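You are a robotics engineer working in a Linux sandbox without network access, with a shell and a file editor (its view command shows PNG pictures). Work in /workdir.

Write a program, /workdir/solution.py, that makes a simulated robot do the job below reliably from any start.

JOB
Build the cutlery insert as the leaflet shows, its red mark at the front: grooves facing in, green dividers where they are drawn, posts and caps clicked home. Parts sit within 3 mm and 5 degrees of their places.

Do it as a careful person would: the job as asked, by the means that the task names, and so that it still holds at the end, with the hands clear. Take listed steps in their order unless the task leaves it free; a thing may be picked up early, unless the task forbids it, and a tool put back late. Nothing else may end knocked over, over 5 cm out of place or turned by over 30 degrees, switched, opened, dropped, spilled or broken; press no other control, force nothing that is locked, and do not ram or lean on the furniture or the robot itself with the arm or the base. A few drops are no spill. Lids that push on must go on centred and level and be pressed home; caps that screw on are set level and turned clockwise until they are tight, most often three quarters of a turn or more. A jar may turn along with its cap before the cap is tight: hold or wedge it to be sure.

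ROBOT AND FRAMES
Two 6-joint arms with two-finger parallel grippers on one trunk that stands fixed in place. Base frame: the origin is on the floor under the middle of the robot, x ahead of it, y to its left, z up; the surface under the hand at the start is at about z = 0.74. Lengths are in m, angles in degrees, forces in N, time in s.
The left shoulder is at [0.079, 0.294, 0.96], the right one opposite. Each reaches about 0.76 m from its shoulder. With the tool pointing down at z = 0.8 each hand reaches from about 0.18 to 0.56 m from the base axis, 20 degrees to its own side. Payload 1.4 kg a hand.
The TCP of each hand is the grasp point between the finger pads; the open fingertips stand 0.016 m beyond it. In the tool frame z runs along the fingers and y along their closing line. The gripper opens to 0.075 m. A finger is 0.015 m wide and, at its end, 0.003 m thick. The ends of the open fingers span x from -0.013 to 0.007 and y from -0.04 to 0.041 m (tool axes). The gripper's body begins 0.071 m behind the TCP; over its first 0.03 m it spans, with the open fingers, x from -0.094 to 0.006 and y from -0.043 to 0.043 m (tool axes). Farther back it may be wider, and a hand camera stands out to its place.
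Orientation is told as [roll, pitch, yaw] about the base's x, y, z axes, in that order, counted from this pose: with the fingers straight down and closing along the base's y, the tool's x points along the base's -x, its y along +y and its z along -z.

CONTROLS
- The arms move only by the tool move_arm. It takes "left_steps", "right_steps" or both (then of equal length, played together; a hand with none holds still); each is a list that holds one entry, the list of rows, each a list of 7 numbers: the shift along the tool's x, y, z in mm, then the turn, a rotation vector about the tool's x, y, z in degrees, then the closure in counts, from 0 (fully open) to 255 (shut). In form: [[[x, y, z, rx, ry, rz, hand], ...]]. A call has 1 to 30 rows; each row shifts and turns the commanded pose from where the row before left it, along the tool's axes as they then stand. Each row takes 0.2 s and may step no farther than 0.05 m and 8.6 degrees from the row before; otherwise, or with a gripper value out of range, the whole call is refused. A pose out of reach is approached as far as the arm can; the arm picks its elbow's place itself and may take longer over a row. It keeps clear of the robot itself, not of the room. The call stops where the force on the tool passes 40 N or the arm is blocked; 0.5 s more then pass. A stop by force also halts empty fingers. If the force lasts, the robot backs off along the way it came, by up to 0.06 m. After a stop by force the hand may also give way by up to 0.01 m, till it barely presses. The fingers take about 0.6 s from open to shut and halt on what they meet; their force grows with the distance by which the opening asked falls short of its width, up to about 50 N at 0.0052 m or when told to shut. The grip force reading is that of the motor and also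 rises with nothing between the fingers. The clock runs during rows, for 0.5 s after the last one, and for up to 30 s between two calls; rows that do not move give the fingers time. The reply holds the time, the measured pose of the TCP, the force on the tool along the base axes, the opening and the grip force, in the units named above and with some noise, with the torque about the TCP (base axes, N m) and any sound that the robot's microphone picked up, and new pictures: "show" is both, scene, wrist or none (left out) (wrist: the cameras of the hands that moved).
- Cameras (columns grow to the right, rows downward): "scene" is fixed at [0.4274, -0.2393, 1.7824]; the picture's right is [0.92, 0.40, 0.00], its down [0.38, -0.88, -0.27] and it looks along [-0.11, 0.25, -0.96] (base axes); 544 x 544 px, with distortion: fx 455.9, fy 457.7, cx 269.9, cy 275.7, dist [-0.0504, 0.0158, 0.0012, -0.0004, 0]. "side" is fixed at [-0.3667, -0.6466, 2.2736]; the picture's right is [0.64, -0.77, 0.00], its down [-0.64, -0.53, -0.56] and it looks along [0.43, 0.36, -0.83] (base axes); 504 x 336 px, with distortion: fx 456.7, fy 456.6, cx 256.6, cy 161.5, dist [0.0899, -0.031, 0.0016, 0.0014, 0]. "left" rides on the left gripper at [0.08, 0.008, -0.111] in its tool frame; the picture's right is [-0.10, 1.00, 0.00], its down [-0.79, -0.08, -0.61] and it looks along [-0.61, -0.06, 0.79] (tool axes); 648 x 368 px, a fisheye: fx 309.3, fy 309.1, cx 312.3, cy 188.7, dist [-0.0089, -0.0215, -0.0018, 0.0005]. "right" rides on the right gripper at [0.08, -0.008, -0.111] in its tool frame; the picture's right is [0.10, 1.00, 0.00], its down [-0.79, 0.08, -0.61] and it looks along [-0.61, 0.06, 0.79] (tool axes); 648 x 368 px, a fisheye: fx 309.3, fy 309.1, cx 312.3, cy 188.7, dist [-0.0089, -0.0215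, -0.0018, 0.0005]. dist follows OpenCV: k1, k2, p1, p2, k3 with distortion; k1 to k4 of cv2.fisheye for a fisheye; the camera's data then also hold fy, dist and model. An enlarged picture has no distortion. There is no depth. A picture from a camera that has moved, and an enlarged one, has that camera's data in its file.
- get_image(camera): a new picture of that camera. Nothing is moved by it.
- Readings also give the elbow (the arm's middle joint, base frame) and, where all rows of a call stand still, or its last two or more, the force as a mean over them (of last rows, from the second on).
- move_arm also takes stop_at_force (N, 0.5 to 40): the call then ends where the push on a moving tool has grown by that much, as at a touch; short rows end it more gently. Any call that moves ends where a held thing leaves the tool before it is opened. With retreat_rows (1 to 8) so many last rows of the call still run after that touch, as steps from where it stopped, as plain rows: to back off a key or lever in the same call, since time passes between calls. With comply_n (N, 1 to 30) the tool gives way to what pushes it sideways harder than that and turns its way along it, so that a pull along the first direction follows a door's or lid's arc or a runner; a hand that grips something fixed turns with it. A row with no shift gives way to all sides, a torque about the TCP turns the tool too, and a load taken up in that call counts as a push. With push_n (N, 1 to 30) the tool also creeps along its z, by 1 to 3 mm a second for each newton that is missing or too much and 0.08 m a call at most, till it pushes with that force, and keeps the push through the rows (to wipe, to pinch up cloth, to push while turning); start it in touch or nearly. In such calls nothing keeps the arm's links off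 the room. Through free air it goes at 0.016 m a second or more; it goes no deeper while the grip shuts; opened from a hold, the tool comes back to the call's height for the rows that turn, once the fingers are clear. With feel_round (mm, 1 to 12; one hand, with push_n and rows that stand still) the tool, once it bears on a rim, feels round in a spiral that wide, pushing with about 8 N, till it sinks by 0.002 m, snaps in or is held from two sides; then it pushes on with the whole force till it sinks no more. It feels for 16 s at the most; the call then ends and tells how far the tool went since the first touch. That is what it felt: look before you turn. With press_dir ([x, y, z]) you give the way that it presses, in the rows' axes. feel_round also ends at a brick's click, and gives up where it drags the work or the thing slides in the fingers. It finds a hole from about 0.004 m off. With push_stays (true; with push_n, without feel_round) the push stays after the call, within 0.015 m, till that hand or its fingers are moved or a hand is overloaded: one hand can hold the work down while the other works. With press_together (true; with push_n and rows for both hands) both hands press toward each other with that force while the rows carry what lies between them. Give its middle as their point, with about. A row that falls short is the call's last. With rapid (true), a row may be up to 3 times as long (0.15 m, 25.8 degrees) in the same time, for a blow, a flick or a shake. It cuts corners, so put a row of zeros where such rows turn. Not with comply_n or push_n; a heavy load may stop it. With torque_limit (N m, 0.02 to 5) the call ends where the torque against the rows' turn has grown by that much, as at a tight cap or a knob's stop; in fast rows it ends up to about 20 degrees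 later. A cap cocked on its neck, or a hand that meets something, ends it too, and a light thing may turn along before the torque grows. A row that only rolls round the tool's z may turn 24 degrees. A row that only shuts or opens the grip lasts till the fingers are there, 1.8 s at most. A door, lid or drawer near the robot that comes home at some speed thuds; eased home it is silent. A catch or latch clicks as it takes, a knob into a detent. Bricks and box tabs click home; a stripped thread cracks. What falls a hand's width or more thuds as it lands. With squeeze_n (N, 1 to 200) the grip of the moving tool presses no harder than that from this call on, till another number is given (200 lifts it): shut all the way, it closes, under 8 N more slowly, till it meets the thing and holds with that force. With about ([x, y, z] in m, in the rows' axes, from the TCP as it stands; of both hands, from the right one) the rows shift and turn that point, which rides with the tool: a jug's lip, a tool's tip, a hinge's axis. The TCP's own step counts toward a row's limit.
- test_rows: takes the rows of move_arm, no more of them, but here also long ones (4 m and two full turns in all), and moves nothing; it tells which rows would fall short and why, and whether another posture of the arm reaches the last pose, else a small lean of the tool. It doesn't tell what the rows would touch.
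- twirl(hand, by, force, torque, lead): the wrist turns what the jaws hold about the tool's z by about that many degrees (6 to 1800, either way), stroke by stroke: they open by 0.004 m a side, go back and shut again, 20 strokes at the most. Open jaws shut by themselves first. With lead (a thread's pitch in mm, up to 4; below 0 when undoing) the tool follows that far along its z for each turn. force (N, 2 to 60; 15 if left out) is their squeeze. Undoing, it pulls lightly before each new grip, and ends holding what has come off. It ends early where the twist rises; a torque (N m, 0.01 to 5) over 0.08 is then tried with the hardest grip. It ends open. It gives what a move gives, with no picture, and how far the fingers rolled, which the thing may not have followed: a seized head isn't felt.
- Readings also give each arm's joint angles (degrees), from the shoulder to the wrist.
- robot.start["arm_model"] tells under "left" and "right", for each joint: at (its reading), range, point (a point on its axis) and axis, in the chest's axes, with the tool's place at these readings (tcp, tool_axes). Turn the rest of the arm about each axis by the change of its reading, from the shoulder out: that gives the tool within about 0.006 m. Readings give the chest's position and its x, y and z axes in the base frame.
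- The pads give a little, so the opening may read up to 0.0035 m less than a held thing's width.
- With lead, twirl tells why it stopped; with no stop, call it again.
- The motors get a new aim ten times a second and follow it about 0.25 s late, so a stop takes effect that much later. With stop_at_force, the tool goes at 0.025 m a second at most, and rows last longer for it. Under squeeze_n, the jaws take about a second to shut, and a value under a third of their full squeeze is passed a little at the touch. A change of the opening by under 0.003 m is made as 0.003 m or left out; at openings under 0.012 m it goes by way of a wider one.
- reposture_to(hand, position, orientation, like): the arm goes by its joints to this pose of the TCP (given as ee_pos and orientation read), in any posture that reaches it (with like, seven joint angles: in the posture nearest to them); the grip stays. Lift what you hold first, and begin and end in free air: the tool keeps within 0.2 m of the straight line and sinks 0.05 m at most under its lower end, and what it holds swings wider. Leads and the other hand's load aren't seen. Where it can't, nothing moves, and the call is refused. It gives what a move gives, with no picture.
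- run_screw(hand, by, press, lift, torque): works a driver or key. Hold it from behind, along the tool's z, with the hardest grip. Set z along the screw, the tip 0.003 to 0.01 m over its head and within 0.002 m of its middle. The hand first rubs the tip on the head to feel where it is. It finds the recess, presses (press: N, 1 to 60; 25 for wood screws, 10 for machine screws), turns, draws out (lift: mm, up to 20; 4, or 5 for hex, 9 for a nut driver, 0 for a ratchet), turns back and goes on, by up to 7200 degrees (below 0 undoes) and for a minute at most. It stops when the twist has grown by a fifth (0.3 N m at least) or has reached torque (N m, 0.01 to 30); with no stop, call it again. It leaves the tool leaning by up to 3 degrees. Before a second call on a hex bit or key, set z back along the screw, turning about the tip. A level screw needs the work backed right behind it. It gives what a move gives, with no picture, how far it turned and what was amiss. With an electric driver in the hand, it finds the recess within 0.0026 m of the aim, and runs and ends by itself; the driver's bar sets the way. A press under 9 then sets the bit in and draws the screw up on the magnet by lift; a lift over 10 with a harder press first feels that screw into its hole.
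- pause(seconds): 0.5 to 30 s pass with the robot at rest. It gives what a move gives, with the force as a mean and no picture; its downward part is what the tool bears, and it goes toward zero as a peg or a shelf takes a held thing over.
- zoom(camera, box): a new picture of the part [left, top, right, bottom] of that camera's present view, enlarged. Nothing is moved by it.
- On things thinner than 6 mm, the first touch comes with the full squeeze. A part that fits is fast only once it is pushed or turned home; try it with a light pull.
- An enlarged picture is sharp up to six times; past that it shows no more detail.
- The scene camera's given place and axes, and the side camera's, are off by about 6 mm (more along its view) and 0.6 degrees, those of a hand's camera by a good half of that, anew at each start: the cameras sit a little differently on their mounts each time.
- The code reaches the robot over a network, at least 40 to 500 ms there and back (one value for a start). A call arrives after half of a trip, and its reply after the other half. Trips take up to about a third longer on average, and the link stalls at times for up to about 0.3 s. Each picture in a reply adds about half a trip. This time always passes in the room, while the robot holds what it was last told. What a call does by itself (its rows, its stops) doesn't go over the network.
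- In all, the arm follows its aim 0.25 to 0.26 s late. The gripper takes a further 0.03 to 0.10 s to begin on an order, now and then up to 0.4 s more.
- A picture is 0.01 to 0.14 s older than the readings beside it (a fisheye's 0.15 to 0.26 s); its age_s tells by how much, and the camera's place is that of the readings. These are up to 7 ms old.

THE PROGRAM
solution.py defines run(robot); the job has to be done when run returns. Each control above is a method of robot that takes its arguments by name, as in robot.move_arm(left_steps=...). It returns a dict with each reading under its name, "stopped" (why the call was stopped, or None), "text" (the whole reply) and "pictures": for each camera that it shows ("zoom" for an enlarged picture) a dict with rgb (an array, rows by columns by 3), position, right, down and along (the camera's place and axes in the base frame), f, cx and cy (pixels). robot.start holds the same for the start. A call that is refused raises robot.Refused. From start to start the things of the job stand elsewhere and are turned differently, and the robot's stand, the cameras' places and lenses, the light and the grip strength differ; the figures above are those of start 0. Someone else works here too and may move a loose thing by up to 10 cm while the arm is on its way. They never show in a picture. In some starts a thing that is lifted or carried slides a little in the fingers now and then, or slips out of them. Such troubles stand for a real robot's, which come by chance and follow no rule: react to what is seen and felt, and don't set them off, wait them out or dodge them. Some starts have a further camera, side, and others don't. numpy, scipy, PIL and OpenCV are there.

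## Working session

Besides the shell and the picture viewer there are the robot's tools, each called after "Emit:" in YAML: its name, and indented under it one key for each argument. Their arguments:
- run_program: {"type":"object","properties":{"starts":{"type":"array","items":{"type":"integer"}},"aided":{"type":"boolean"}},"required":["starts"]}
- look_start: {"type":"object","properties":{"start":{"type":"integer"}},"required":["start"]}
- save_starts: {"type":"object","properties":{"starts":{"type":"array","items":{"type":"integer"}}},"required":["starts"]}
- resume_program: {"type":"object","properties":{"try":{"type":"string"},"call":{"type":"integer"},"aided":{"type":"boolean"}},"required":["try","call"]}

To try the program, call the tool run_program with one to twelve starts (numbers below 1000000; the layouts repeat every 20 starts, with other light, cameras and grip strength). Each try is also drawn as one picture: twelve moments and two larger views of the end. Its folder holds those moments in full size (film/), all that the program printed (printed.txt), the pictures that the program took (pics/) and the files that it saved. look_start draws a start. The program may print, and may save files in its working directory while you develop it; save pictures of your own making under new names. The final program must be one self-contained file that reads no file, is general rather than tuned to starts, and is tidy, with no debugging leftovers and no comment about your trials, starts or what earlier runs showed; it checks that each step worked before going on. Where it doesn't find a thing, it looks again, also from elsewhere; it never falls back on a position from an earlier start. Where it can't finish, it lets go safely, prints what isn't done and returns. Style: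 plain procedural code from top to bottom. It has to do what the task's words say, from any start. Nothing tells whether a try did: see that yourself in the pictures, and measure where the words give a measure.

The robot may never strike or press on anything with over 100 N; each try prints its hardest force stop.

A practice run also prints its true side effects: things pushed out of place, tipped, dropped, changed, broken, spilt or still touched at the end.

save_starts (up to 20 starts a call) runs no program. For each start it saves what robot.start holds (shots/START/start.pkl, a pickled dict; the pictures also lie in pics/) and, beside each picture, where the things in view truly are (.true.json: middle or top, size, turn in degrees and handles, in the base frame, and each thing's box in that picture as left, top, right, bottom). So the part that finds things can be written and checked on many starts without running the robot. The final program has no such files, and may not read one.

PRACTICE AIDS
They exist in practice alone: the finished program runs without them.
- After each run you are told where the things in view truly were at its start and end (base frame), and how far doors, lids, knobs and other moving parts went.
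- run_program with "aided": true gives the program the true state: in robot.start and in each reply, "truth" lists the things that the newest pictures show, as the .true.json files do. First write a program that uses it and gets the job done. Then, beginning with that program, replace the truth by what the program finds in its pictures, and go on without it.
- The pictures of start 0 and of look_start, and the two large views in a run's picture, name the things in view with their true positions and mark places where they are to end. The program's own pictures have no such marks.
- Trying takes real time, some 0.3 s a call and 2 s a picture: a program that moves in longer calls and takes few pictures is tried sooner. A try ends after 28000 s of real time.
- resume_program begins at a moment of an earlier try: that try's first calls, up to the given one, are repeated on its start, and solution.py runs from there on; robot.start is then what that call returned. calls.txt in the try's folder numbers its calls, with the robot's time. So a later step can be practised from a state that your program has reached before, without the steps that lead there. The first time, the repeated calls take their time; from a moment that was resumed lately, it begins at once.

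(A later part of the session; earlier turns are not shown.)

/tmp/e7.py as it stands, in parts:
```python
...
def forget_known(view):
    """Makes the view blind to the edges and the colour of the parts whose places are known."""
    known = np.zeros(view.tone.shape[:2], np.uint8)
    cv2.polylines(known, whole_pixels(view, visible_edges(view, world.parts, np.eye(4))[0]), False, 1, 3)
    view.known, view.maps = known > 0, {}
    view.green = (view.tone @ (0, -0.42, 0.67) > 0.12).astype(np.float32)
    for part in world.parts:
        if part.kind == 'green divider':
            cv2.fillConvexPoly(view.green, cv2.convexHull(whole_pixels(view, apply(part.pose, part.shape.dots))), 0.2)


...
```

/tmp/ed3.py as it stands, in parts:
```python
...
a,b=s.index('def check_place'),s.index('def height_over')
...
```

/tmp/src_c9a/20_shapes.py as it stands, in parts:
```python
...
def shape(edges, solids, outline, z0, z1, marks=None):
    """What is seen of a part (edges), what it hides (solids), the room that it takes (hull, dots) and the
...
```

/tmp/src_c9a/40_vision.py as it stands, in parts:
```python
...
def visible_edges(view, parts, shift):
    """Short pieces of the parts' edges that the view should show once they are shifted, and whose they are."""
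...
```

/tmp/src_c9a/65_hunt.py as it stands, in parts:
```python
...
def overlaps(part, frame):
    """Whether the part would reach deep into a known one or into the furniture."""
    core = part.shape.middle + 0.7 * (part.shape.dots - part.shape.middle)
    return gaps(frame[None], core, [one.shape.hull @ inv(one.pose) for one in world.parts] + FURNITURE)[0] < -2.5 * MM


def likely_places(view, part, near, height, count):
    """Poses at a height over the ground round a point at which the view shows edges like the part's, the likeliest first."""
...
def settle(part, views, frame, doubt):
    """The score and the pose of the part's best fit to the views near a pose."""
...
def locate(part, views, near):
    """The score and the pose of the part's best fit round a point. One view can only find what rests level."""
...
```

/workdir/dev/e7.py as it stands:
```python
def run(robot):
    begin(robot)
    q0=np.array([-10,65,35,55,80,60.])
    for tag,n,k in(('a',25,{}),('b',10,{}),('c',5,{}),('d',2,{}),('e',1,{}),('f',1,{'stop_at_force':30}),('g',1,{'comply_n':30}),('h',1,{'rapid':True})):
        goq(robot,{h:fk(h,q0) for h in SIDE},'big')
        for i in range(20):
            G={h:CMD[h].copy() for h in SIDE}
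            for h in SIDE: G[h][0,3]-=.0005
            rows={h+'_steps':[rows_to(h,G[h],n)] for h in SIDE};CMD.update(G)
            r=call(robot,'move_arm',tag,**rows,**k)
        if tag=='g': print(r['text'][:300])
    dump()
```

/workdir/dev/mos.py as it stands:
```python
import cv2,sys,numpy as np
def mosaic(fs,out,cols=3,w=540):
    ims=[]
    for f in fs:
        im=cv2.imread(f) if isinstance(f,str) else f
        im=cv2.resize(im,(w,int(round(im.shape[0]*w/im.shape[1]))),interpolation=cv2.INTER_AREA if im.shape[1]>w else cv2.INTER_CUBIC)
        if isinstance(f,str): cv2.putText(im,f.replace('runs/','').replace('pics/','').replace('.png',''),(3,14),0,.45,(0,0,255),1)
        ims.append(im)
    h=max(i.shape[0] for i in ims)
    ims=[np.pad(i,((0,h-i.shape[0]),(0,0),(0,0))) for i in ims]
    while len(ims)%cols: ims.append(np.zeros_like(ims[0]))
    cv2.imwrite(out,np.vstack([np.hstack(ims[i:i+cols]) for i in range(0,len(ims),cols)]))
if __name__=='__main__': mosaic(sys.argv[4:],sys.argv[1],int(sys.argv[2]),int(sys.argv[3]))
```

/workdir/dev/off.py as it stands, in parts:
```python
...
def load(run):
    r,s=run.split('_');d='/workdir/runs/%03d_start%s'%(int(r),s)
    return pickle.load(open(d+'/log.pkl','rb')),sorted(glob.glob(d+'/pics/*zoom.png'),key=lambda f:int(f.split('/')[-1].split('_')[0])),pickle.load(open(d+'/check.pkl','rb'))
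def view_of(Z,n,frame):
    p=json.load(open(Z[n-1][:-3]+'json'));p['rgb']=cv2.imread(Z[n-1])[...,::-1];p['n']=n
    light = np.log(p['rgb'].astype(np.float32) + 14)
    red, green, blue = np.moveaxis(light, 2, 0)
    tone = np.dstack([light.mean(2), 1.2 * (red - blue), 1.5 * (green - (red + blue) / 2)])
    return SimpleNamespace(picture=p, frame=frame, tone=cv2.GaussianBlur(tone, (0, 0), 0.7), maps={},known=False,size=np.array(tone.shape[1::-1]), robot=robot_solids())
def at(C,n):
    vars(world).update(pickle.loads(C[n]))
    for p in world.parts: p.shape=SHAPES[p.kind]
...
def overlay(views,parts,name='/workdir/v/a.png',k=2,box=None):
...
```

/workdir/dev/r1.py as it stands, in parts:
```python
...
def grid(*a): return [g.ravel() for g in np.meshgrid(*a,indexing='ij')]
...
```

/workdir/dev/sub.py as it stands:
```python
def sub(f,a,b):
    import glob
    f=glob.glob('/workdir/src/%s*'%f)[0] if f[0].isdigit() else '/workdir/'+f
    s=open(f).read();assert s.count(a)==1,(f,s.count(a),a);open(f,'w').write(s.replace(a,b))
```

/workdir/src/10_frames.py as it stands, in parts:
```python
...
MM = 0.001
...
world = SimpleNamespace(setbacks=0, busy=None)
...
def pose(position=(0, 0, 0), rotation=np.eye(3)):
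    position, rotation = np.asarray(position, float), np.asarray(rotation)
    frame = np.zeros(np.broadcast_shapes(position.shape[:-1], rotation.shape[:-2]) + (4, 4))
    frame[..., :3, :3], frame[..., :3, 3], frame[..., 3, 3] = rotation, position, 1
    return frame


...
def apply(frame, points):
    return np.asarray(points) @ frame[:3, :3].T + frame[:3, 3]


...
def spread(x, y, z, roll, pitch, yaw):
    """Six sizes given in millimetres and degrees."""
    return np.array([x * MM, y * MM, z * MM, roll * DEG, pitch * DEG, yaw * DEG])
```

```bash
cd /workdir && python3 - <<'P'
s=open('/tmp/e7.py').read()
i=s.index("    view.green = (view.tone");j=s.rindex("''')")
s=s[:i]+'''    view.green = cv2.dilate((view.tone @ (0, -0.42, 0.67) > 0.12).astype(np.float32), np.ones((5, 5)))
    for part in world.parts:
        if part.kind == 'green divider':
            cv2.fillConvexPoly(view.green, cv2.convexHull(whole_pixels(view, apply(part.pose, part.shape.dots))), 0.3)


def off_colour(part, views):
    """Whether the part is a green one and the views don't show it so."""
    shown = [whole_pixels(view, visible_edges(view, [part], np.eye(4))[0].mean(1)).T for view in views]
    green = np.concatenate([view.green[rows, columns] for view, (columns, rows) in zip(views, shown)])
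    return part.kind == 'green divider' and green.sum() < 0.6 * len(green)
'''+s[j:]+'''
sub('65',"""np.median(grid[:, 2])), 2))
""","""np.median(grid[:, 2])), 2))
    nearness = nearness + 0.4 * view.green * (part.kind == 'green divider')
""")
sub('65',"""    return (0 if overlaps(part, frame) else score), frame
""","""    part.pose = frame
    return (0 if overlaps(part, frame) or off_colour(part, views) else score), frame
""")
sub('65',"""    starts += [frame for view in views[:2] * (len(views) > 1) for frame in likely_places(view, part, near, 0.05, 5)]
""","""    for view, height in product(views[:2] * (len(views) > 1), (0.025, 0.05)):
        starts += likely_places(view, part, near, height, 4)
""")
sub('65',"'green divider': 0.56","'green divider': 0.5")
'''
open('/tmp/e7.py','w').write(s)
P
python3 /tmp/e7.py; cd dev; cat > t25.py <<'P'
from off import *
import plan
cases=[('37_87',742,672),('32_77',855,830),('34_71',957,None),('32_60',714,None),('28_2',43,None),('29_1',726,None),('37_87',976,672),('37_87',1066,672),('32_77',1027,830)]
ims=[]
for run,n,ck in [cases[int(i)] for i in sys.argv[1].split(',')]:
    L,Z,C=load(run);ck=ck or max(k for k in C if k<n);at(C,ck)
    for p in world.parts: p.fallen=getattr(p,'fallen',False)
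    e=[e for e in L if e['k']=='fit' and e['n']==n and e['what']=='green divider'][-1]
    es=[x['pose'][:3,3] for x in L if x['k']=='fit' and x['n']==n and x['what']=='green divider']
    G=[p for p in world.parts if p.kind=='green divider' and not p.done]
    t=[x['text'] for x in L if x['k']=='note' and x['n']==ck and x['text'].startswith('carry')]
    g=[x for x in L if x['k']=='fit' and x['n']>ck and x['what']=='green divider'][0]['pose']
    part=min(G,key=lambda p:norm(p.pose[:3,3]-g[:3,3]));world.parts=[p for p in world.parts if p is not part]
    views=[]
    for z,_,f in e['views']:
        v=view_of(Z,z,f);v.robot=v.robot[:0];views.append(v)
    t=time.time();sc,fr=locate(part,views,np.median(es,0)*(1,1,0));part.pose=fr
    print(run,n,round(sc,2),apply(fr,part.shape.middle)/MM,fr[2,:3],round(time.time()-t))
    if sc>0:
        overlay(views,[part],'/tmp/o_%s_%d.png'%(run,n),k=1) if len({v.size[1] for v in views})==1 else overlay(views[1:],[part],'/tmp/o_%s_%d.png'%(run,n),k=1)
P
(python3 t25.py 0,1,2,3 > /tmp/m1.txt 2>&1 & python3 t25.py 4,5,6,7,8 > /tmp/m2.txt 2>&1; wait); cat /tmp/m1.txt /tmp/m2.txt | cut -c1-200
```

```text
fits [0.0, 0.0, 0.0, 0.0, 0.56, 0.28, 0.0, 0.0, 0.0, 0.2, 0.56, 0.0, 0.0, 0.0, 0.0, 0.0, 0.55, 0.0, 0.56, 0.0, 0.35, 0.0, 0.0, 0.0, 0.26, 0.47, 0.56, 0.0, 0.56, 0.0, 0.0, 0.0, 0.0, 0.23, 0.56, 0.33, 0
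37_87 742 0.56 [-55.07 103.19  67.03] [ 0.59 -0.13  0.8 ] 47
fits [0.64, 0.0, 0.64, 0.0, 0.0, 0.0, 0.0, 0.0, 0.65, 0.0, 0.0, 0.0, 0.0, 0.65, 0.0, 0.65, 0.65, 0.64, 0.0, 0.64, 0.0, 0.0, 0.0, 0.0, 0.64, 0.0, 0.65, 0.0, 0.64, 0.0, 0.64, 0.65, 0.0, 0.63, 0.0, 0.0, 
32_77 855 0.65 [ 21.05 -27.08  69.23] [0.79 0.01 0.61] 45
fits [0.0, 0.0, 0.0, 0.0, 0.0, 0.0, 0.0, 0.0, 0.0, 0.0, 0.0, 0.0, 0.0, 0.0, 0.0, 0.0, 0.0, 0.0, 0.44, 0.53, 0.5, 0.53, 0.0, 0.0, 0.0, 0.0, 0.0, 0.0, 0.0, 0.0, 0.0, 0.0, 0.0, 0.0, 0.0, 0.0, 0.0, 0.0, 0
34_71 957 0.53 [ -3.93 114.81  45.3 ] [-0.94 -0.35  0.03] 44
Traceback (most recent call last):
  File "/workdir/dev/t25.py", line 20, in <module>
    overlay(views,[part],'/tmp/o_%s_%d.png'%(run,n),k=1) if len({v.size[1] for v in views})==1 else overlay(views[1:],[part],'/tmp/o_%s_%d.png'%(run,n),k=1)
                                                                                                    ~~~~~~~^^^^^^^^^^^^^^^^^^^^^^^^^^^^^^^^^^^^^^^^^^^^^^^^^
  File "/workdir/dev/off.py", line 27, in overlay
    cv2.imwrite(name,np.hstack(ims))
                     ~~~~~~~~~^^^^^
ValueError: all the input array dimensions except for the concatenation axis must match exactly, but along dimension 0, the array at index 0 has size 544 and the array at index 1 has size 648
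fits [0.3, 0.23, 0.61, 0.61, 0.0, 0.0, 0.0, 0.0, 0.0, 0.0, 0.41, 0.0, 0.42, 0.0, 0.0, 0.0, 0.61, 0.0, 0.61, 0.6, 0.6, 0.0, 0.61, 0.0, 0.0, 0.61, 0.61, 0.0, 0.0, 0.0, 0.61, 0.0, 0.0, 0.0, 0.0, 0.0, 0.0
28_2 43 0.61 [ -19.56 -211.73   24.48] [-0.   -0.01  1.  ] 45
fits [0.0, 0.0, 0.66, 0.0, 0.0, 0.0, 0.0, 0.67, 0.67, 0.0, 0.0, 0.0, 0.67, 0.0, 0.0, 0.0, 0.0, 0.0, 0.0, 0.67, 0.67, 0.0, 0.0, 0.0, 0.0, 0.45, 0.0, 0.67, 0.0, 0.0, 0.0, 0.0, 0.0, 0.0, 0.0, 0.67, 0.0, 
29_1 726 0.67 [ -83.03 -215.29   24.85] [0.01 0.   1.  ] 49
fits [0.0, 0.0, 0.0, 0.0, 0.0, 0.0, 0.0, 0.0, 0.0, 0.0, 0.0, 0.0, 0.0, 0.0, 0.0, 0.0, 0.0, 0.0, 0.0, 0.0, 0.0, 0.0, 0.0, 0.0, 0.0, 0.0, 0.0, 0.0, 0.0, 0.0, 0.0, 0.0, 0.0, 0.0, 0.0, 0.0, 0.0, 0.0, 0.0,
37_87 976 0 [-4.97 27.8  32.22] [-0.9  -0.1  -0.42] 48
fits [0.0, 0.0, 0.0, 0.0, 0.0, 0.0, 0.0, 0.0, 0.0, 0.0, 0.0, 0.0, 0.0, 0.0, 0.0, 0.0, 0.0, 0.0, 0.0, 0.0, 0.0, 0.0, 0.0, 0.0, 0.0, 0.0, 0.0, 0.0, 0.0, 0.0, 0.0, 0.0, 0.0, 0.0, 0.0, 0.0, 0.0, 0.0, 0.0,
37_87 1066 0 [-4.72 26.62 30.69] [-0.9  -0.12 -0.43] 46
fits [0.0, 0.0, 0.0, 0.0, 0.0, 0.0, 0.0, 0.0, 0.0, 0.0, 0.0, 0.0, 0.0, 0.0, 0.0, 0.0, 0.0, 0.0, 0.0, 0.0, 0.0, 0.0, 0.0, 0.0, 0.0, 0.0, 0.0, 0.0, 0.0, 0.0, 0.0, 0.0, 0.0, 0.0, 0.0, 0.0, 0.0, 0.0, 0.0,
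32_77 1027 0 [ 56.51 110.51  35.17] [-0.85  0.34  0.4 ] 47
```

```bash
cd /workdir && python3 dev/show.py 34_71 880 960 -k note | grep -v "hover\|landed\|close-up\|fits" | cut -c1-140;  python3 dev/show.py 28_2 0 44 -k note | grep -v "hover\|landed\|close-up\|fits\|marks\|cap" | cut -c1-140; cd dev; python3 - <<'P'
from off import *
L,Z,C=load('34_71');print(list(C))
at(C,max(k for k in C if k<957));print([((p.pose[:3,3]/MM).round(),p.done) for p in world.parts if p.kind=='green divider'])
print([(e['n'],(e['pose'][:3,3]/MM).round(),round(e['score'],2)) for e in L if e['k']=='fit' and e['n']==957 and e['what']=='green divider'][1::2])
P
```

```text
n903 seen in 0.5 [1.71 3.12 1.34 1.55 1.54 0.13]
n944 seen in 3.4 [ 0.74  1.69  3.89  0.94  1.04 -0.26]
n945 seated [ -0.42   1.41 -43.58   0.6    1.51  -0.11] [-1.4, 2.0, 9.8]
n949 ! trouble the green divider is not where it was put
n957 ! found green divider 3 0.71 [-48. 100.  80.] [0.09 0.16 0.98]
n957 checkpoint 957 calls+zooms
n957 carry green divider left 1.9 lean 0 w 64.0 grip [ 0.    6.04 50.22] [-90. -25.   0.] to [-52.  103.5]
n7 ! found post 3 0.68 [ -1. 193.  43.] [-0.    0.01  1.  ]
n7 ! fallen True
n7 checkpoint 7 calls+zooms
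n7 carry post left 0.0 lean 0 w 26.0 grip [ 0.    3.01 35.56] [-90. -10.   0.] to [-108.  138.]
n15 gripped 25.2 [ 0.19  0.14  0.36 -0.03  0.   -0.21]
n18 travel left lacking 1
n29 seen in 5.1 [ 0.22 -0.34  5.33 -0.66 -1.17 -0.26]
n30 pressed 20 1 False [0.9, 0.0, 0.0] [-0.   0.3  0.  -0.3 -0.  -0. ]
n31 pressed 26 2 True [-2.0, 1.4, -2.0] [-0.1  0.5  0.2 -0.6 -0.  -0.4]
n31 seated [ 0.08 -0.43 -0.53 -0.69 -1.19  0.15] [-2.0, 1.4, -2.0]
n35 put post [ 0.07 -0.02  0.28  0.08 -0.05 -0.33]
n35 ! DONE post
n43 ! found green divider 3 0.77 [ -69. -216.   15.] [ 0.   -1.    0.03]
n43 ! fallen True
n43 checkpoint 43 calls+zooms
n43 carry green divider left 0.0 lean 0 w 6.0 grip [ 3.36 -0.   45.53] [180. -10.   0.] to [-85. -90.]
[0, 30, 53, 78, 129, 151, 210, 255, 279, 322, 348, 379, 508, 582, 620, 710, 743, 810, 957, 992, 1030, 1068, 1100, 1133]
[(array([ 52., 104.,  10.]), True), (array([ 52., -34.,  10.]), True), (array([ 0., 34., 10.]), True), (array([  25., -212.,    0.]), False), (array([  70., -212.,    0.]), False)]
[(957, array([-35.,  77.,  43.]), np.float64(0.19)), (957, array([-63.,  72.,  48.]), np.float64(0.14)), (957, array([11., 84.,  7.]), np.float64(0.47)), (957, array([ 8., 84., 35.]), np.float64(0.28)), (957, array([13., 92.,  5.]), np.float64(0.25)), (957, array([-142.,  192.,   -6.]), np.float64(0.35)), (957, array([59., 65., 14.]), np.float64(0.62)), (957, array([16., 62., 25.]), np.float64(0.41)), (957, array([16.,  7., 20.]), np.float64(0.17)), (957, array([-117.,   -9.,    9.]), np.float64(0.35)), (957, array([ -2.,  41., -12.]), np.float64(0.51)), (957, array([-126.,   35.,   27.]), np.float64(0.41)), (957, array([ 53., 198.,  33.]), np.float64(0.24)), (957, array([-67.,  25.,  48.]), np.float64(0.21)), (957, array([-138.,   77.,   -6.]), np.float64(0.38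)), (957, array([-139.,   71.,    1.]), np.float64(0.37)), (957, array([-51., 103.,  55.]), np.float64(0.71)), (957, array([ 28., 114.,  12.]), np.float64(0.48)), (957, array([-17., 114.,  11.]), np.float64(0.35)), (957, array([ 28., 160.,  22.]), np.float64(0.25)), (957, array([ 57., 155.,  14.]), np.float64(0.33)), (957, array([ 29., 160.,  19.]), np.float64(0.25)), (957, array([22.,  9., 43.]), np.float64(0.22)), (957, array([-22., 102.,  15.]), np.float64(0.12)), (957, array([-11.,  67.,  87.]), np.float64(0.33)), (957, array([-13.,  66.,  90.]), np.float64(0.34)), (957, array([-16.,  69.,  83.]), np.float64(0.33)), (957, array([-13.,  69.,  83.]), np.float64(0.31)), (957, array([-68.,  43.,  92.]), np.float64(0.25)), (957, array([-40., -12.,  93.]), np.float64(0.19)), (957, array([ 22.,  10., 103.]), np.float64(0.21)), (957, array([  5.,  12., 102.]), np.float64(0.18)), (957, array([-43.,  39.,  77.]), np.float64(0.13)), (957, array([-26., 104.,  59.]), np.float64(0.41))]
```

```bash
cd /workdir/dev; cat > t26.py <<'P'
from off import *
import plan
L,Z,C=load('34_71');at(C,957)
part=world.busy;true=part.pose;world.parts=[p for p in world.parts if p is not part]
e=[e for e in L if e['k']=='fit' and e['n']==957 and e['what']=='green divider'][-1]
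views=[]
for z,_,f in e['views']:
    v=view_of(Z,z,f);v.robot=v.robot[:0];views.append(v);forget_known(v)
print(settle(part,views,true,spread(7,7,7,12,12,12))[0])
for v in views:
    for h in (0,.025,.05):
        print(h,[tuple(int(x) for x in apply(f,part.shape.middle)/MM) for f in likely_places(v,part,true[:3,3],h,6)])
from mos import mosaic
mosaic([(v.picture['rgb'][...,::-1]*(.5+.5*v.green[...,None])).astype(np.uint8) for v in views],'/workdir/v/a.png',3,600)
P
python3 t26.py
```

```text
0
0 [(23, 202, 33), (18, 207, 37), (43, 187, 37), (18, 202, 36), (48, 187, 37), (43, 192, 36)]
0.025 [(8, 202, 58), (13, 202, 49), (28, 187, 62), (38, 172, 62), (3, 207, 62), (8, 197, 62)]
0.05 [(3, 187, 83), (-6, 202, 83), (3, 192, 74), (-1, 187, 86), (18, 177, 87), (28, 162, 87)]
0 [(-21, 37, 49), (-21, 32, 43), (-1, 22, 47), (-16, 32, 47), (3, 27, 49), (-11, 27, 47)]
0.025 [(-16, 22, 64), (-21, 52, 61), (-16, 37, 68), (-16, 32, 64), (-11, 22, 64), (-16, 37, 68)]
0.05 [(-21, 52, 89), (-36, 82, 93), (-31, 47, 89), (-26, 57, 93), (-16, 27, 78), (-16, 47, 93)]
0 [(-26, 102, 42), (-26, 102, 42), (-26, 102, 42), (3, 112, 46), (13, 107, 47), (-21, 187, 39)]
0.025 [(-36, 97, 67), (-36, 97, 67), (-41, 97, 67), (-16, 107, 72), (-56, 92, 74), (-21, 102, 60)]
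0.05 [(-56, 97, 92), (-56, 97, 92), (-56, 97, 92), (-41, 97, 85), (-56, 82, 97), (-56, 82, 97)]
```

View /workdir/v/a.png

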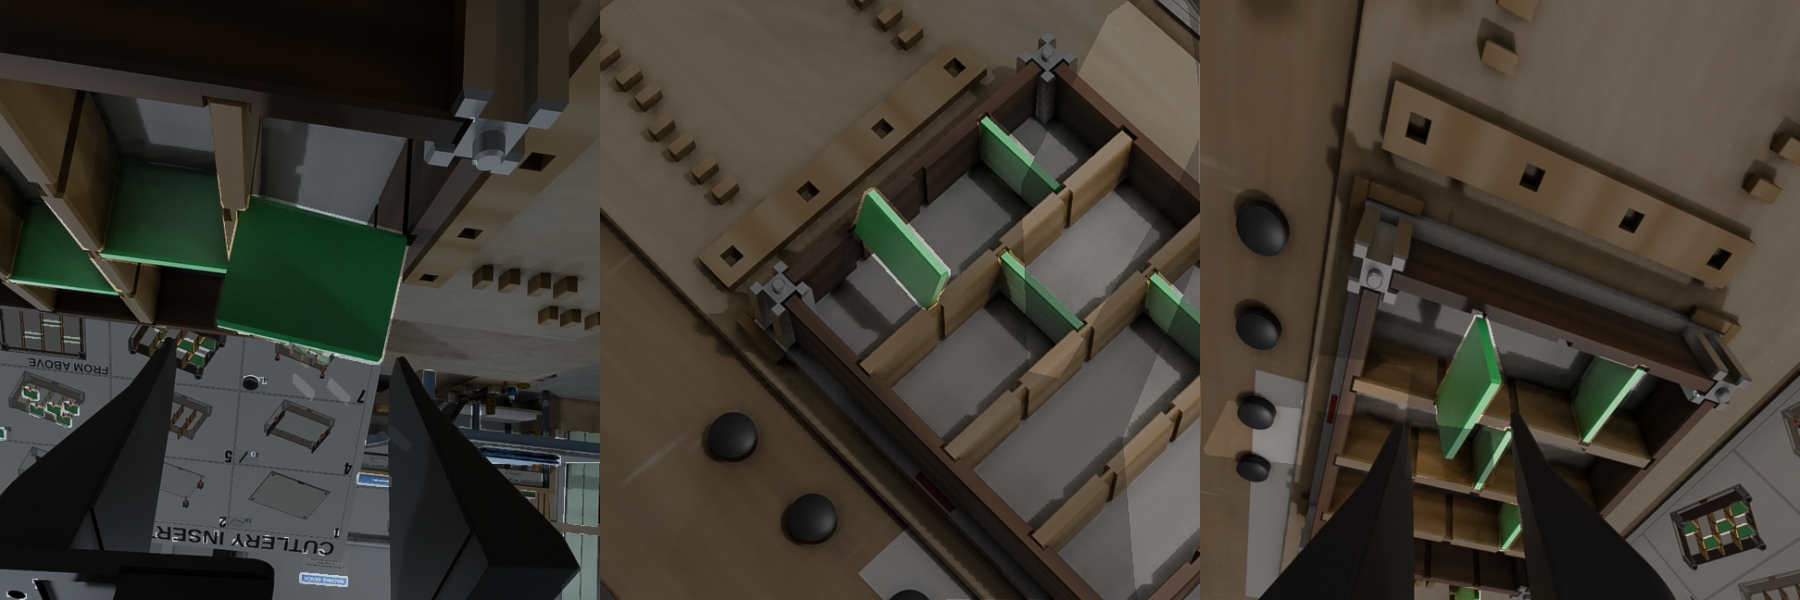

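```bash
cd /workdir; wc -l src/*.py; cat src/65_hunt.py
```

```text
   78 src/10_frames.py
  172 src/20_shapes.py
  167 src/30_arm.py
  189 src/40_vision.py
  170 src/50_motion.py
  115 src/60_look.py
  225 src/65_hunt.py
  209 src/70_plan.py
  342 src/80_handle.py
   95 src/85_caps.py
  149 src/90_run.py
 1911 total
# ---------------------------------------------------------------- finding loose parts

HUNT = 0.11
SURE_FIT = {'post': 0.45, 'long wall': 0.45, 'short wall': 0.45, 'pale divider': 0.52, 'green divider': 0.5, 'cap': 0.68}
TABLE_SPOTS = np.array(list(product((-0.19, -0.03, 0.13), (-0.38, -0.19, 0, 0.19, 0.38), (0,))))


def part_room(part, frame, margin):
    x, y = part.shape.half + margin
    return box_corners(frame, (-x, x), (-y, y), (-margin, part.shape.top + margin))


def view_from(camera, points):
    return enlarge(camera, world.scene, points) if camera == 'scene' else look(world.arms[camera], points)


def free_view(camera):
    """Brings the arms to where that camera sees the table."""
    for arm in world.arms.values():
        if arm.hand == camera:
            watch(arm)
        elif camera == 'scene' and norm(arm.q - OUT_OF_VIEW) > 12:
            travel(arm, OUT_OF_VIEW)


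def views_round(points):
    """These points as the scene camera sees them, and the nearer hand from two sides."""
    free_view('scene')
    views, middle = [view_from('scene', points)], points.mean(0)
    arm = min(world.arms.values(), key=lambda arm: norm(middle - shoulder(arm)))
    ahead = middle - shoulder(arm)
    for side in (-1, 1):
        swing, tilt = np.array(list(product(range(40, -1, -10), range(-20, 51, 5)))).T
        tools = tool_frame(middle, np.arctan2(ahead[1], ahead[0]) / DEG + side * swing, tilt) @ pose((0.03, 0, -0.19))
        costs = strain(arm, tools) + abs(tilt - 10) / 20 - swing / 10
        costs[clearance(tools, hand_dots(75), None) < 0.02] = np.inf
        if costs.min() < np.inf:
            with suppress(Trouble):
                travel(arm, joints_for(arm, tools[costs.argmin()]))
                views.append(look(arm, points))
    return views


def fit_part(part, views, guesses, least=GOOD_FIT):
    """Corrects a part's pose from the views. Each guess is a pose, a pivot and a doubt. Tells whether it was found."""
    best, found = least, part.pose
    for part.pose, pivot, doubt in guesses:
        shift, _, score = align(views, [part], pivot, np.diag(doubt ** 2))
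        if score > best:
            best, found = score + 0.06, shift @ part.pose
        if score > max(least, 0.5):
            break
    part.pose = found
    return best > least


def ground(x, y):
    """The height of the plate, the board or the table."""
    return np.select([(abs(x) < 0.122) & (abs(y) < 0.152), (x > -0.14) & (x < 0.193) & (abs(y) < 0.386)], [0.01, 0], -0.012)


def resting_turns(kind):
    """A coarse choice of the ways in which a loose part can stand, lean or lie."""
    if kind == 'cap':
        return [np.eye(3)] + [turn('z', yaw) @ turn('y', pitch) for yaw, pitch in product(range(0, 360, 45), (30, 60, 90))]
    if kind == 'post':
        return [turn('z', yaw) @ turn('y', pitch) @ turn('z', spin)
                for yaw, pitch, spin in product(range(0, 360, 15), (0, 25, 50, 70, 90), (0, 45))]
    step, pitches = (12, range(-60, 91, 30)) if kind == 'green divider' else (3, (0,))
    return [turn('z', yaw) @ turn('y', pitch) @ turn('x', roll)
            for yaw, pitch, roll in product(range(0, 180, step), pitches, np.arange(-90, 90, 22.5))]


def whole_pixels(view, points):
    return np.clip(to_pixels(view.picture, apply(inv(view.frame), points)) + 0.5, 0, view.size - 1).astype(np.int32)


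def forget_known(view):
    """Makes the view blind to the edges and the colour of the parts whose places are known."""
    known = np.zeros(view.tone.shape[:2], np.uint8)
    cv2.polylines(known, whole_pixels(view, visible_edges(view, world.parts, np.eye(4))[0]), False, 1, 3)
    view.known, view.maps = known > 0, {}
    view.green = cv2.dilate((view.tone @ (0, -0.42, 0.67) > 0.12).astype(np.float32), np.ones((5, 5)))
    for part in world.parts:
        if part.kind == 'green divider':
            cv2.fillConvexPoly(view.green, cv2.convexHull(whole_pixels(view, apply(part.pose, part.shape.dots))), 0.3)


def off_colour(part, views):
    """Whether the part is a green one and the views don't show it so."""
    shown = [whole_pixels(view, visible_edges(view, [part], np.eye(4))[0].mean(1)).T for view in views]
    green = np.concatenate([view.green[rows, columns] for view, (columns, rows) in zip(views, shown)])
    return part.kind == 'green divider' and green.sum() < 0.6 * len(green)


def overlaps(part, frame):
    """Whether the part would reach deep into a known one or into the furniture."""
    core = part.shape.middle + 0.7 * (part.shape.dots - part.shape.middle)
    return gaps(frame[None], core, [one.shape.hull @ inv(one.pose) for one in world.parts] + FURNITURE)[0] < -2.5 * MM


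def likely_places(view, part, near, height, count):
    """Poses at a height over the ground round a point at which the view shows edges like the part's, the likeliest first."""
    body, step = part.shape, 0.003 if part.kind == 'cap' else 0.005
    x, y = np.mgrid[-HUNT:HUNT:step, -HUNT:HUNT:step] + np.reshape(near[:2], (2, 1, 1))
    floor, to_camera = np.stack([x, y, ground(x, y) + height], -1).reshape(-1, 3), inv(view.frame)
    grid = apply(to_camera, floor).astype(np.float32)
    nearness = edge_nearness(view, max(round(0.6 * step * view.picture['f'] / np.median(grid[:, 2])), 2))
    nearness = nearness + 0.4 * view.green * (part.kind == 'green divider')
    lengths = np.cumsum(norm(body.edges[:, 1] - body.edges[:, 0], axis=1))
    edges = body.edges[np.searchsorted(lengths, np.linspace(0, 0.999, 130) * lengths[-1])]
    points = edges[:, 0] + (np.arange(130) * 0.618 % 1)[:, None] * (edges[:, 1] - edges[:, 0])
    found = []
    for rotation in resting_turns(part.kind):
        rest = pose(-rotation @ body.middle * (1, 1, 0) - (0, 0, (body.dots @ rotation[2]).min()), rotation)
        middle = pose(floor.mean(0)) @ rest
        shown = ~hidden(apply(inv(middle), view.frame[:3, 3]), points, body.solids)
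        ends = to_pixels(view.picture, apply(to_camera @ middle, edges[shown]))
        ways = np.round(np.arctan2(*((ends[:, 1] - ends[:, 0]) * (-1, 1)).T) / np.pi * 12).astype(int) % 12
        pixels = to_pixels(view.picture, grid[:, None] + (apply(rest, points[shown]) @ to_camera[:3, :3].T).astype(np.float32))
        columns, rows = np.moveaxis(np.clip(pixels + 0.5, 0, view.size - 1).astype(np.int32), -1, 0)
        score = nearness[ways, rows, columns].mean(-1).reshape(x.shape)
        peaks = np.flatnonzero(score == cv2.dilate(score, np.ones((5, 5))))
        found += [(score.flat[i], pose(floor[i]) @ rest) for i in peaks[np.argsort(-score.flat[peaks])[:4]]]
    places = []
    for _, frame in sorted(found, key=lambda option: -option[0]):
        alike = sum(norm(apply(frame, body.middle) - apply(place, body.middle)) < 0.012 for place in places)
        if len(places) < count and alike < 3 and not overlaps(part, frame):
            places.append(frame)
    return places


def settle(part, views, frame, doubt):
    """The score and the pose of the part's best fit to the views near a pose."""
    for scale in (1, 0.3):
        part.pose = frame
        pivot = pose(apply(frame, part.shape.middle), frame[:3, :3])
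        shift, _, score = align(views, [part], pivot, np.diag((doubt * scale) ** 2))
        frame = shift @ frame
    part.pose = frame
    return (0 if overlaps(part, frame) or off_colour(part, views) else score), frame


def locate(part, views, near):
    """The score and the pose of the part's best fit round a point. One view can only find what rests level."""
    for view in views:
        forget_known(view)
    sway = min(0.5 / part.shape.half[0], 12)
    doubt = spread(7, 7, 7, 12, sway, sway) if len(views) > 1 else spread(4, 4, 0.3, 0.1, 0.1, 2)
    starts = [frame for view in views for frame in likely_places(view, part, near, 0, 8) if len(views) > 1 or frame[2, 2] > 0.99]
    for view, height in product(views[:2] * (len(views) > 1), (0.025, 0.05)):
        starts += likely_places(view, part, near, height, 4)
    fits = [settle(part, views, frame, doubt) for frame in starts]
    note('fits', [round(float(f[0]), 2) for f in fits])
    return max(fits, key=first, default=(0, None))


def turned_over(part, frame, axis):
    middle = part.shape.middle
    return frame @ pose(middle, turn(axis, 180)) @ pose(-middle)


def marks_score(part, views, frame):
    """How well the views show the part's marks at a pose; middling if they are hidden."""
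    part.pose = frame
    marks = SimpleNamespace(pose=frame, shape=SimpleNamespace(edges=part.shape.marks, solids=part.shape.solids))
    return search(views, [marks], frame, np.diag(spread(0.5, 0.3, 0.3, 0.1, 0.02, 0.05) ** 2), 100)[1] or 0.38


def right_way_round(part, views, frame):
    """Of the poses that look nearly alike, the one whose marks the views show."""
    if frame[2, 2] < 0:
        frame = turned_over(part, frame, 'y')
    if 'divider' in part.kind or part.kind == 'post' and frame[2, 2] > 0.7:
        return frame
    options = [frame, turned_over(part, frame, 'z' if 'wall' in part.kind else 'y')]
    if part.kind in CLICKING and len(views) > 1:
        options = [settle(part, views, option, spread(1, 1, 2, 1, 1, 1))[1] for option in options]
    scores = [marks_score(part, views, option) for option in options]
    note('marks', part.kind, np.round(scores, 2))
    return options[np.argmax(scores)]


def face_grooves(wall):
    """Finds out which way a wall in the rack has its grooves."""
    views = [view_from('scene', part_room(wall, wall.pose, 0.01))]
    fit_part(wall, views, [(wall.pose, wall.pose, spread(1, 1, 0.3, 0.3, 0.1, 0.2))])
    if right_way_round(wall, views, wall.pose)[0, 0] < 0:
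        wall.home.frame = turned_over(wall, wall.home.frame, 'z')
    wall.pose = wall.home.frame


def hunt(kind, near, at_a_glance=False):
    """The pose of a part that is not among the known ones: round a point, or else anywhere on the table."""
    part = new_part(kind, np.eye(4))
    spots = [near * np.array((1, 1, 0)), *sorted(TABLE_SPOTS, key=lambda at: norm(at - near))]
    for at, glance in [(spots[0], True)] * at_a_glance + [(at, False) for at in spots]:
        reach = HUNT + part.shape.half[0] / 2
        points = box_corners(pose(at), (-reach, reach), (-HUNT, HUNT), (0, 0.03))
        views = [view_from('scene', points)] if glance else views_round(points)
        score, frame = locate(part, views, at)
        if score > SURE_FIT[kind]:
            frame = right_way_round(part, views, frame)
            note('! found', part.kind, len(views), round(score, 2), (apply(frame, part.shape.middle) / MM).round(), frame[2, :3].round(2))
            return frame
    raise Trouble(f'a {kind} is not to be found')


def astray(part, frame):
    """Whether the part is tilted against a frame or lies beside it, rather than just above it."""
    here = inv(frame) @ part.pose
    aside = norm((part.pose - frame)[:2, 3]) + abs(here[1, 0]) * part.shape.half[0] * (part.kind not in CLICKING)
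    return aside > 5 * MM or here[2, 2] < 0.985


def find_again(part):
    """Looks for a part that may have been moved or dropped."""
    world.parts = [one for one in world.parts if one is not part]
    part.pose = hunt(part.kind, apply(part.pose, part.shape.middle))
    world.parts.append(part)
    home = part.home.frame
    if astray(part, home) or part.pose[2, 3] > home[2, 3] + max(part.home.entry, 3 * MM):
        part.home, part.fallen, part.clicked = place_for(part.pose), True, False
```

```bash
cd /workdir; cat src/40_vision.py; cat dev/t26.py
```

```text
# ---------------------------------------------------------------- fitting the parts' edges to pictures

def camera_frame(picture):
    return pose(picture['position'], np.c_[picture['right'], picture['down'], picture['along']])


def to_pixels(picture, points):
    """Where points of the camera's frame appear."""
    flat = points[..., :2] / np.maximum(points[..., 2:], 0.01)
    if picture.get('model') == 'fisheye':
        size = norm(flat, axis=-1, keepdims=True) + 1e-9
        flat = flat * np.arctan(size) / size
    return flat * picture['f'] + (picture['cx'], picture['cy'])


def enlarge(camera, frame, points):
    """A new, enlarged picture of the part of a camera's view that holds these points."""
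    whole = world.cameras[camera]
    size = np.array(whole['rgb'].shape[1::-1])
    pixels = np.clip(to_pixels(whole, apply(inv(frame), points)), 0, size)
    half = np.maximum(np.ptp(pixels, axis=0) / 2 + 4, size[0] / 12)
    middle = np.clip((pixels.min(0) + pixels.max(0)) / 2, np.minimum(half, size / 2), np.maximum(size - half, size / 2))
    box = np.r_[np.maximum(middle - half, 0), np.minimum(middle + half, size)]
    picture = world.robot.zoom(camera=camera, box=[int(v) for v in box])['pictures']['zoom']
    light = np.log(picture['rgb'].astype(np.float32) + 14)
    red, green, blue = np.moveaxis(light, 2, 0)
    tone = np.dstack([light.mean(2), 1.2 * (red - blue), 1.5 * (green - (red + blue) / 2)])
    return SimpleNamespace(picture=picture, frame=frame, tone=cv2.GaussianBlur(tone, (0, 0), 0.7), maps={}, known=False,
                           size=np.array(tone.shape[1::-1]), robot=robot_solids())


def robot_solids():
    solids = []
    for arm in world.arms.values():
        tool = true_tool(arm)
        frames = tool @ inv(links(arm.hand, arm.q)[6]) @ links(arm.hand, arm.q)
        solids += [planes @ inv(frames[link]) for link, planes in LINK_SOLIDS.items()]
        solids += [(planes - (0, 0, 0, 1.4 * MM)) @ inv(tool) for planes in hand_solids(arm.opening / MM + 2)]
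    return np.array(solids)


def hidden(eye, points, solids):
    """Which points a solid hides from the eye."""
    result = np.zeros(len(points), bool)
    for planes in solids:
        start = planes[:, :3] @ eye + planes[:, 3] + 0.4 * MM
        if start.max() < 8 * MM:
            continue  # the camera's own housing
        end = planes[:, :3] @ points.T + planes[:, 3:] + 0.4 * MM
        some = np.flatnonzero((end[start > 0] < 0).all(0) & ~result)
        start, end = start[:, None], end[:, some]
        crossing = start / np.where(start == end, 1e-9, start - end)
        result[some] = np.where(start > 0, crossing, 0).max(0) < np.where(end > 0, crossing, 1).min(0)
    return result


def visible_edges(view, parts, shift):
    """Short pieces of the parts' edges that the view should show once they are shifted, and whose they are."""
    to_camera = inv(view.frame) @ shift
    edges = np.concatenate([apply(part.pose, part.shape.edges) for part in parts])
    depth = np.maximum(apply(to_camera, edges)[..., 2].mean(1), 0.06)
    counts = np.clip(np.round(norm(edges[:, 1] - edges[:, 0], axis=1) * view.picture['f'] / depth / 14), 1, 60).astype(int)
    edge = np.repeat(np.arange(len(edges)), counts)
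    rank = np.arange(len(edge)) - np.repeat(np.cumsum(counts) - counts, counts)
    share = np.c_[rank + 0.1, rank + 0.9] / counts[edge, None]
    pieces = edges[edge, :1] + share[..., None] * (edges[edge, 1:] - edges[edge, :1])
    seen = apply(to_camera, pieces)
    pixels = to_pixels(view.picture, seen)
    shown = ((seen[..., 2] > 0.03).all(1) & ((pixels > 4) & (pixels < view.size - 5)).all((1, 2))
             & (norm(pixels[:, 1] - pixels[:, 0], axis=1) > 2.5))
    others = [part for part in world.parts if all(part is not one for one in parts)]
    solids = np.concatenate([part.shape.solids @ inv(part.pose) for part in parts]
                            + [part.shape.solids @ inv(part.pose) @ shift for part in others] + [view.robot @ shift])
    shown[shown] = ~hidden(inv(to_camera)[:3, 3], pieces[shown].reshape(-1, 3), solids).reshape(-1, 2).any(1)
    return pieces[shown], np.repeat(np.arange(len(parts)), [len(part.shape.edges) for part in parts])[edge[shown]]


def edge_geometry(view, pieces, pivot):
    """The pieces' ends and normals in the picture, and how a twist about the pivot moves them across."""
    seen = apply(inv(view.frame), pieces)
    ends = to_pixels(view.picture, seen)
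    along = ends[:, 1] - ends[:, 0]
    normals = along[:, ::-1] * (1, -1) / norm(along, axis=1, keepdims=True)
    middle, pivot = seen.mean(1), inv(view.frame) @ pivot
    slope = np.c_[normals, -(normals * middle[:, :2]).sum(1) / middle[:, 2]] * view.picture['f'] / middle[:, 2:]
    return ends, normals, np.c_[slope @ pivot[:3, :3], np.cross(middle - pivot[:3, 3], slope) @ pivot[:3, :3]]


def edge_nearness(view, blur):
    """For twelve directions, how near each pixel is to an edge of that direction."""
    if not view.maps:
        tone = cv2.GaussianBlur(view.tone, (0, 0), 0.8)
        gx, gy = cv2.Sobel(tone, cv2.CV_32F, 1, 0) / 4, cv2.Sobel(tone, cv2.CV_32F, 0, 1) / 4
        xx, yy, xy = (gx * gx).sum(2), (gy * gy).sum(2), (gx * gy).sum(2)
        angle, size = np.arctan2(2 * xy, xx - yy) / 2, np.sqrt(xx + yy) * 1000
        found = cv2.Canny((size * np.cos(angle)).astype(np.int16), (size * np.sin(angle)).astype(np.int16),
                          35, 70, L2gradient=True) > 255 * view.known
        view.maps[0] = np.array([cv2.distanceTransform(
            (~found | (abs(np.sin(angle - way * np.pi / 12)) > 0.27)).astype(np.uint8), cv2.DIST_L2, 3) for way in range(12)])
    if blur not in view.maps:
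        near = np.array([m - 0.7 * cv2.blur(m, (61, 61)) for m in np.exp(-0.5 * (view.maps[0] / blur) ** 2)])
        near[:, [0, -1]] = near[:, :, [0, -1]] = 0
        view.maps[blur] = near
    return view.maps[blur]


def search(views, parts, pivot, doubt, count=2000):
    """Coarse-to-fine search for the twist about the pivot that puts the parts on the views' edges."""
    random = np.random.default_rng(0)
    samples, slopes = [], []
    for view in views:
        pieces = random.permutation(visible_edges(view, parts, np.eye(4))[0])[:300 // len(views)]
        _, normals, slope = edge_geometry(view, pieces, pivot)
        ways = np.round(np.arctan2(normals[:, 1], normals[:, 0]) / np.pi * 12).astype(np.int32) % 12
        samples.append((view, apply(inv(pivot), pieces.mean(1)).T.astype(np.float32), ways))
        slopes.append(slope)
    slopes = np.concatenate(slopes)
    if len(slopes) < 12:
        return np.zeros(6), 0
    stiffness, prior = slopes.T @ slopes / len(slopes), inv(doubt)

    def score(twists, blur):
        total = 0
        for view, points, ways in samples:
            frames = (inv(view.frame) @ pivot @ twist(twists)).astype(np.float32)
            seen = frames[:, :3, :3] @ points + frames[:, :3, 3:]
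            scale = view.picture['f'] / np.maximum(seen[:, 2], 0.01)
            columns = np.clip(seen[:, 0] * scale + (view.picture['cx'] + 0.5), 0, view.size[0] - 1).astype(np.int32)
            rows = np.clip(seen[:, 1] * scale + (view.picture['cy'] + 0.5), 0, view.size[1] - 1).astype(np.int32)
            total = total + edge_nearness(view, blur)[ways, rows, columns].sum(1)
        return total / len(slopes) - 0.002 * (twists @ prior * twists).sum(1)

    twists = random.multivariate_normal(np.zeros(6), doubt * 1.5, count * 3)
    twists[0] = 0
    reach = np.sqrt(np.trace(stiffness @ doubt))
    for blur in [b for b in (20, 12, 8, 8, 5, 5, 3, 3, 2, 2) if b <= max(reach / 1.5, 3)]:
        twists = twists[np.argsort(-score(twists, blur))[:600]]
        best = []
        while len(twists) and len(best) < 20:
            best.append(twists[0])
            apart = twists - twists[0]
            twists = twists[(apart @ stiffness * apart).sum(1) > (blur / 2) ** 2]
        steps = random.multivariate_normal(np.zeros(6), inv(stiffness * 7.4 / blur ** 2 + prior * 3), (count // len(best), len(best)))
        twists = np.r_[best, (steps + best).reshape(-1, 6)]
    scores = score(twists, 2)
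    return twists[scores.argmax()], scores.max()


def edge_peaks(view, ends, normals):
    """Offsets and strengths of the edges that the picture shows across each piece."""
    steps = np.arange(-9, 9.01, 0.5)
    grid = (ends[:, None, :1] + np.linspace(0, 1, 7)[:, None, None] * (ends[:, None, 1:] - ends[:, None, :1])
            + steps[:, None] * normals[:, None, None]).reshape(len(ends), -1, 2).astype(np.float32)
    tones = cv2.remap(view.tone, grid[..., 0], grid[..., 1], cv2.INTER_LINEAR, borderMode=cv2.BORDER_REPLICATE)
    tones = tones.reshape(len(ends), 7, -1, 3).mean(1)
    change = norm(tones[:, 4:] - tones[:, :-4], axis=2)
    a, b, c = change[:, :-2], change[:, 1:-1], change[:, 2:]
    peak = (b > a) & (b >= c) & (b > 0.025)
    return peak * (steps[3:-3] + 0.25 * (a - c) / np.minimum(a - 2 * b + c, -1e-9)), peak * b / (b + 0.08)


def align(views, parts, pivot, doubt):
    """Fits the parts to the views as one body in which each has its slack. Gives their shift, its doubt and a score."""
    six, score = search(views, parts, pivot, doubt)
    shift, found = pivot @ twist(six) @ inv(pivot), []
    for view in views:
        pieces, owners = visible_edges(view, parts, shift)
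        if len(pieces):
            ends, normals, slopes = edge_geometry(view, apply(shift, pieces), pivot)
            found.append((owners, slopes, *edge_peaks(view, ends, normals)))
    if not score or not found:
        return np.eye(4), doubt, 0
    owners, slopes, offsets, strengths = (np.concatenate(column) for column in zip(*found))
    belongs = owners == np.arange(len(parts))[:, None]
    slack = np.array([carried(np.diag(part.slack ** 2), inv(pivot) @ part.pose) for part in parts]) * (len(parts) > 1)
    prior, step, own = inv(doubt), np.zeros(6), np.zeros((len(parts), 6))
    for width in np.repeat((2.5, 1.5, 1.0, 0.7), 6):
        expected = (slopes * (step + own)[owners]).sum(1, keepdims=True)
        weights = strengths * np.exp(-0.5 * ((offsets - expected) / width) ** 2)
        weights /= weights.sum(1, keepdims=True) + 0.15
        hold = (belongs * weights.sum(1))[:, None] * slopes.T @ slopes
        pull = ((belongs * (weights * offsets).sum(1)) @ slopes)[..., None]
        soft = inv(np.eye(6) + hold @ slack)
        stiffness = (soft @ hold).sum(0) + prior
        step = np.linalg.solve(stiffness, (soft @ pull).sum(0)[:, 0] - prior @ six)
        own = (slack @ soft @ (pull - hold @ step[:, None]))[..., 0]
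    return pivot @ twist(step) @ twist(six) @ inv(pivot), inv(stiffness), score


from off import *
import plan
L,Z,C=load('34_71');at(C,957)
part=world.busy;true=part.pose;world.parts=[p for p in world.parts if p is not part]
e=[e for e in L if e['k']=='fit' and e['n']==957 and e['what']=='green divider'][-1]
views=[]
for z,_,f in e['views']:
    v=view_of(Z,z,f);v.robot=v.robot[:0];views.append(v);forget_known(v)
print(settle(part,views,true,spread(7,7,7,12,12,12))[0])
for v in views:
    for h in (0,.025,.05):
        print(h,[tuple(int(x) for x in apply(f,part.shape.middle)/MM) for f in likely_places(v,part,true[:3,3],h,6)])
from mos import mosaic
mosaic([(v.picture['rgb'][...,::-1]*(.5+.5*v.green[...,None])).astype(np.uint8) for v in views],'/workdir/v/a.png',3,600)
```

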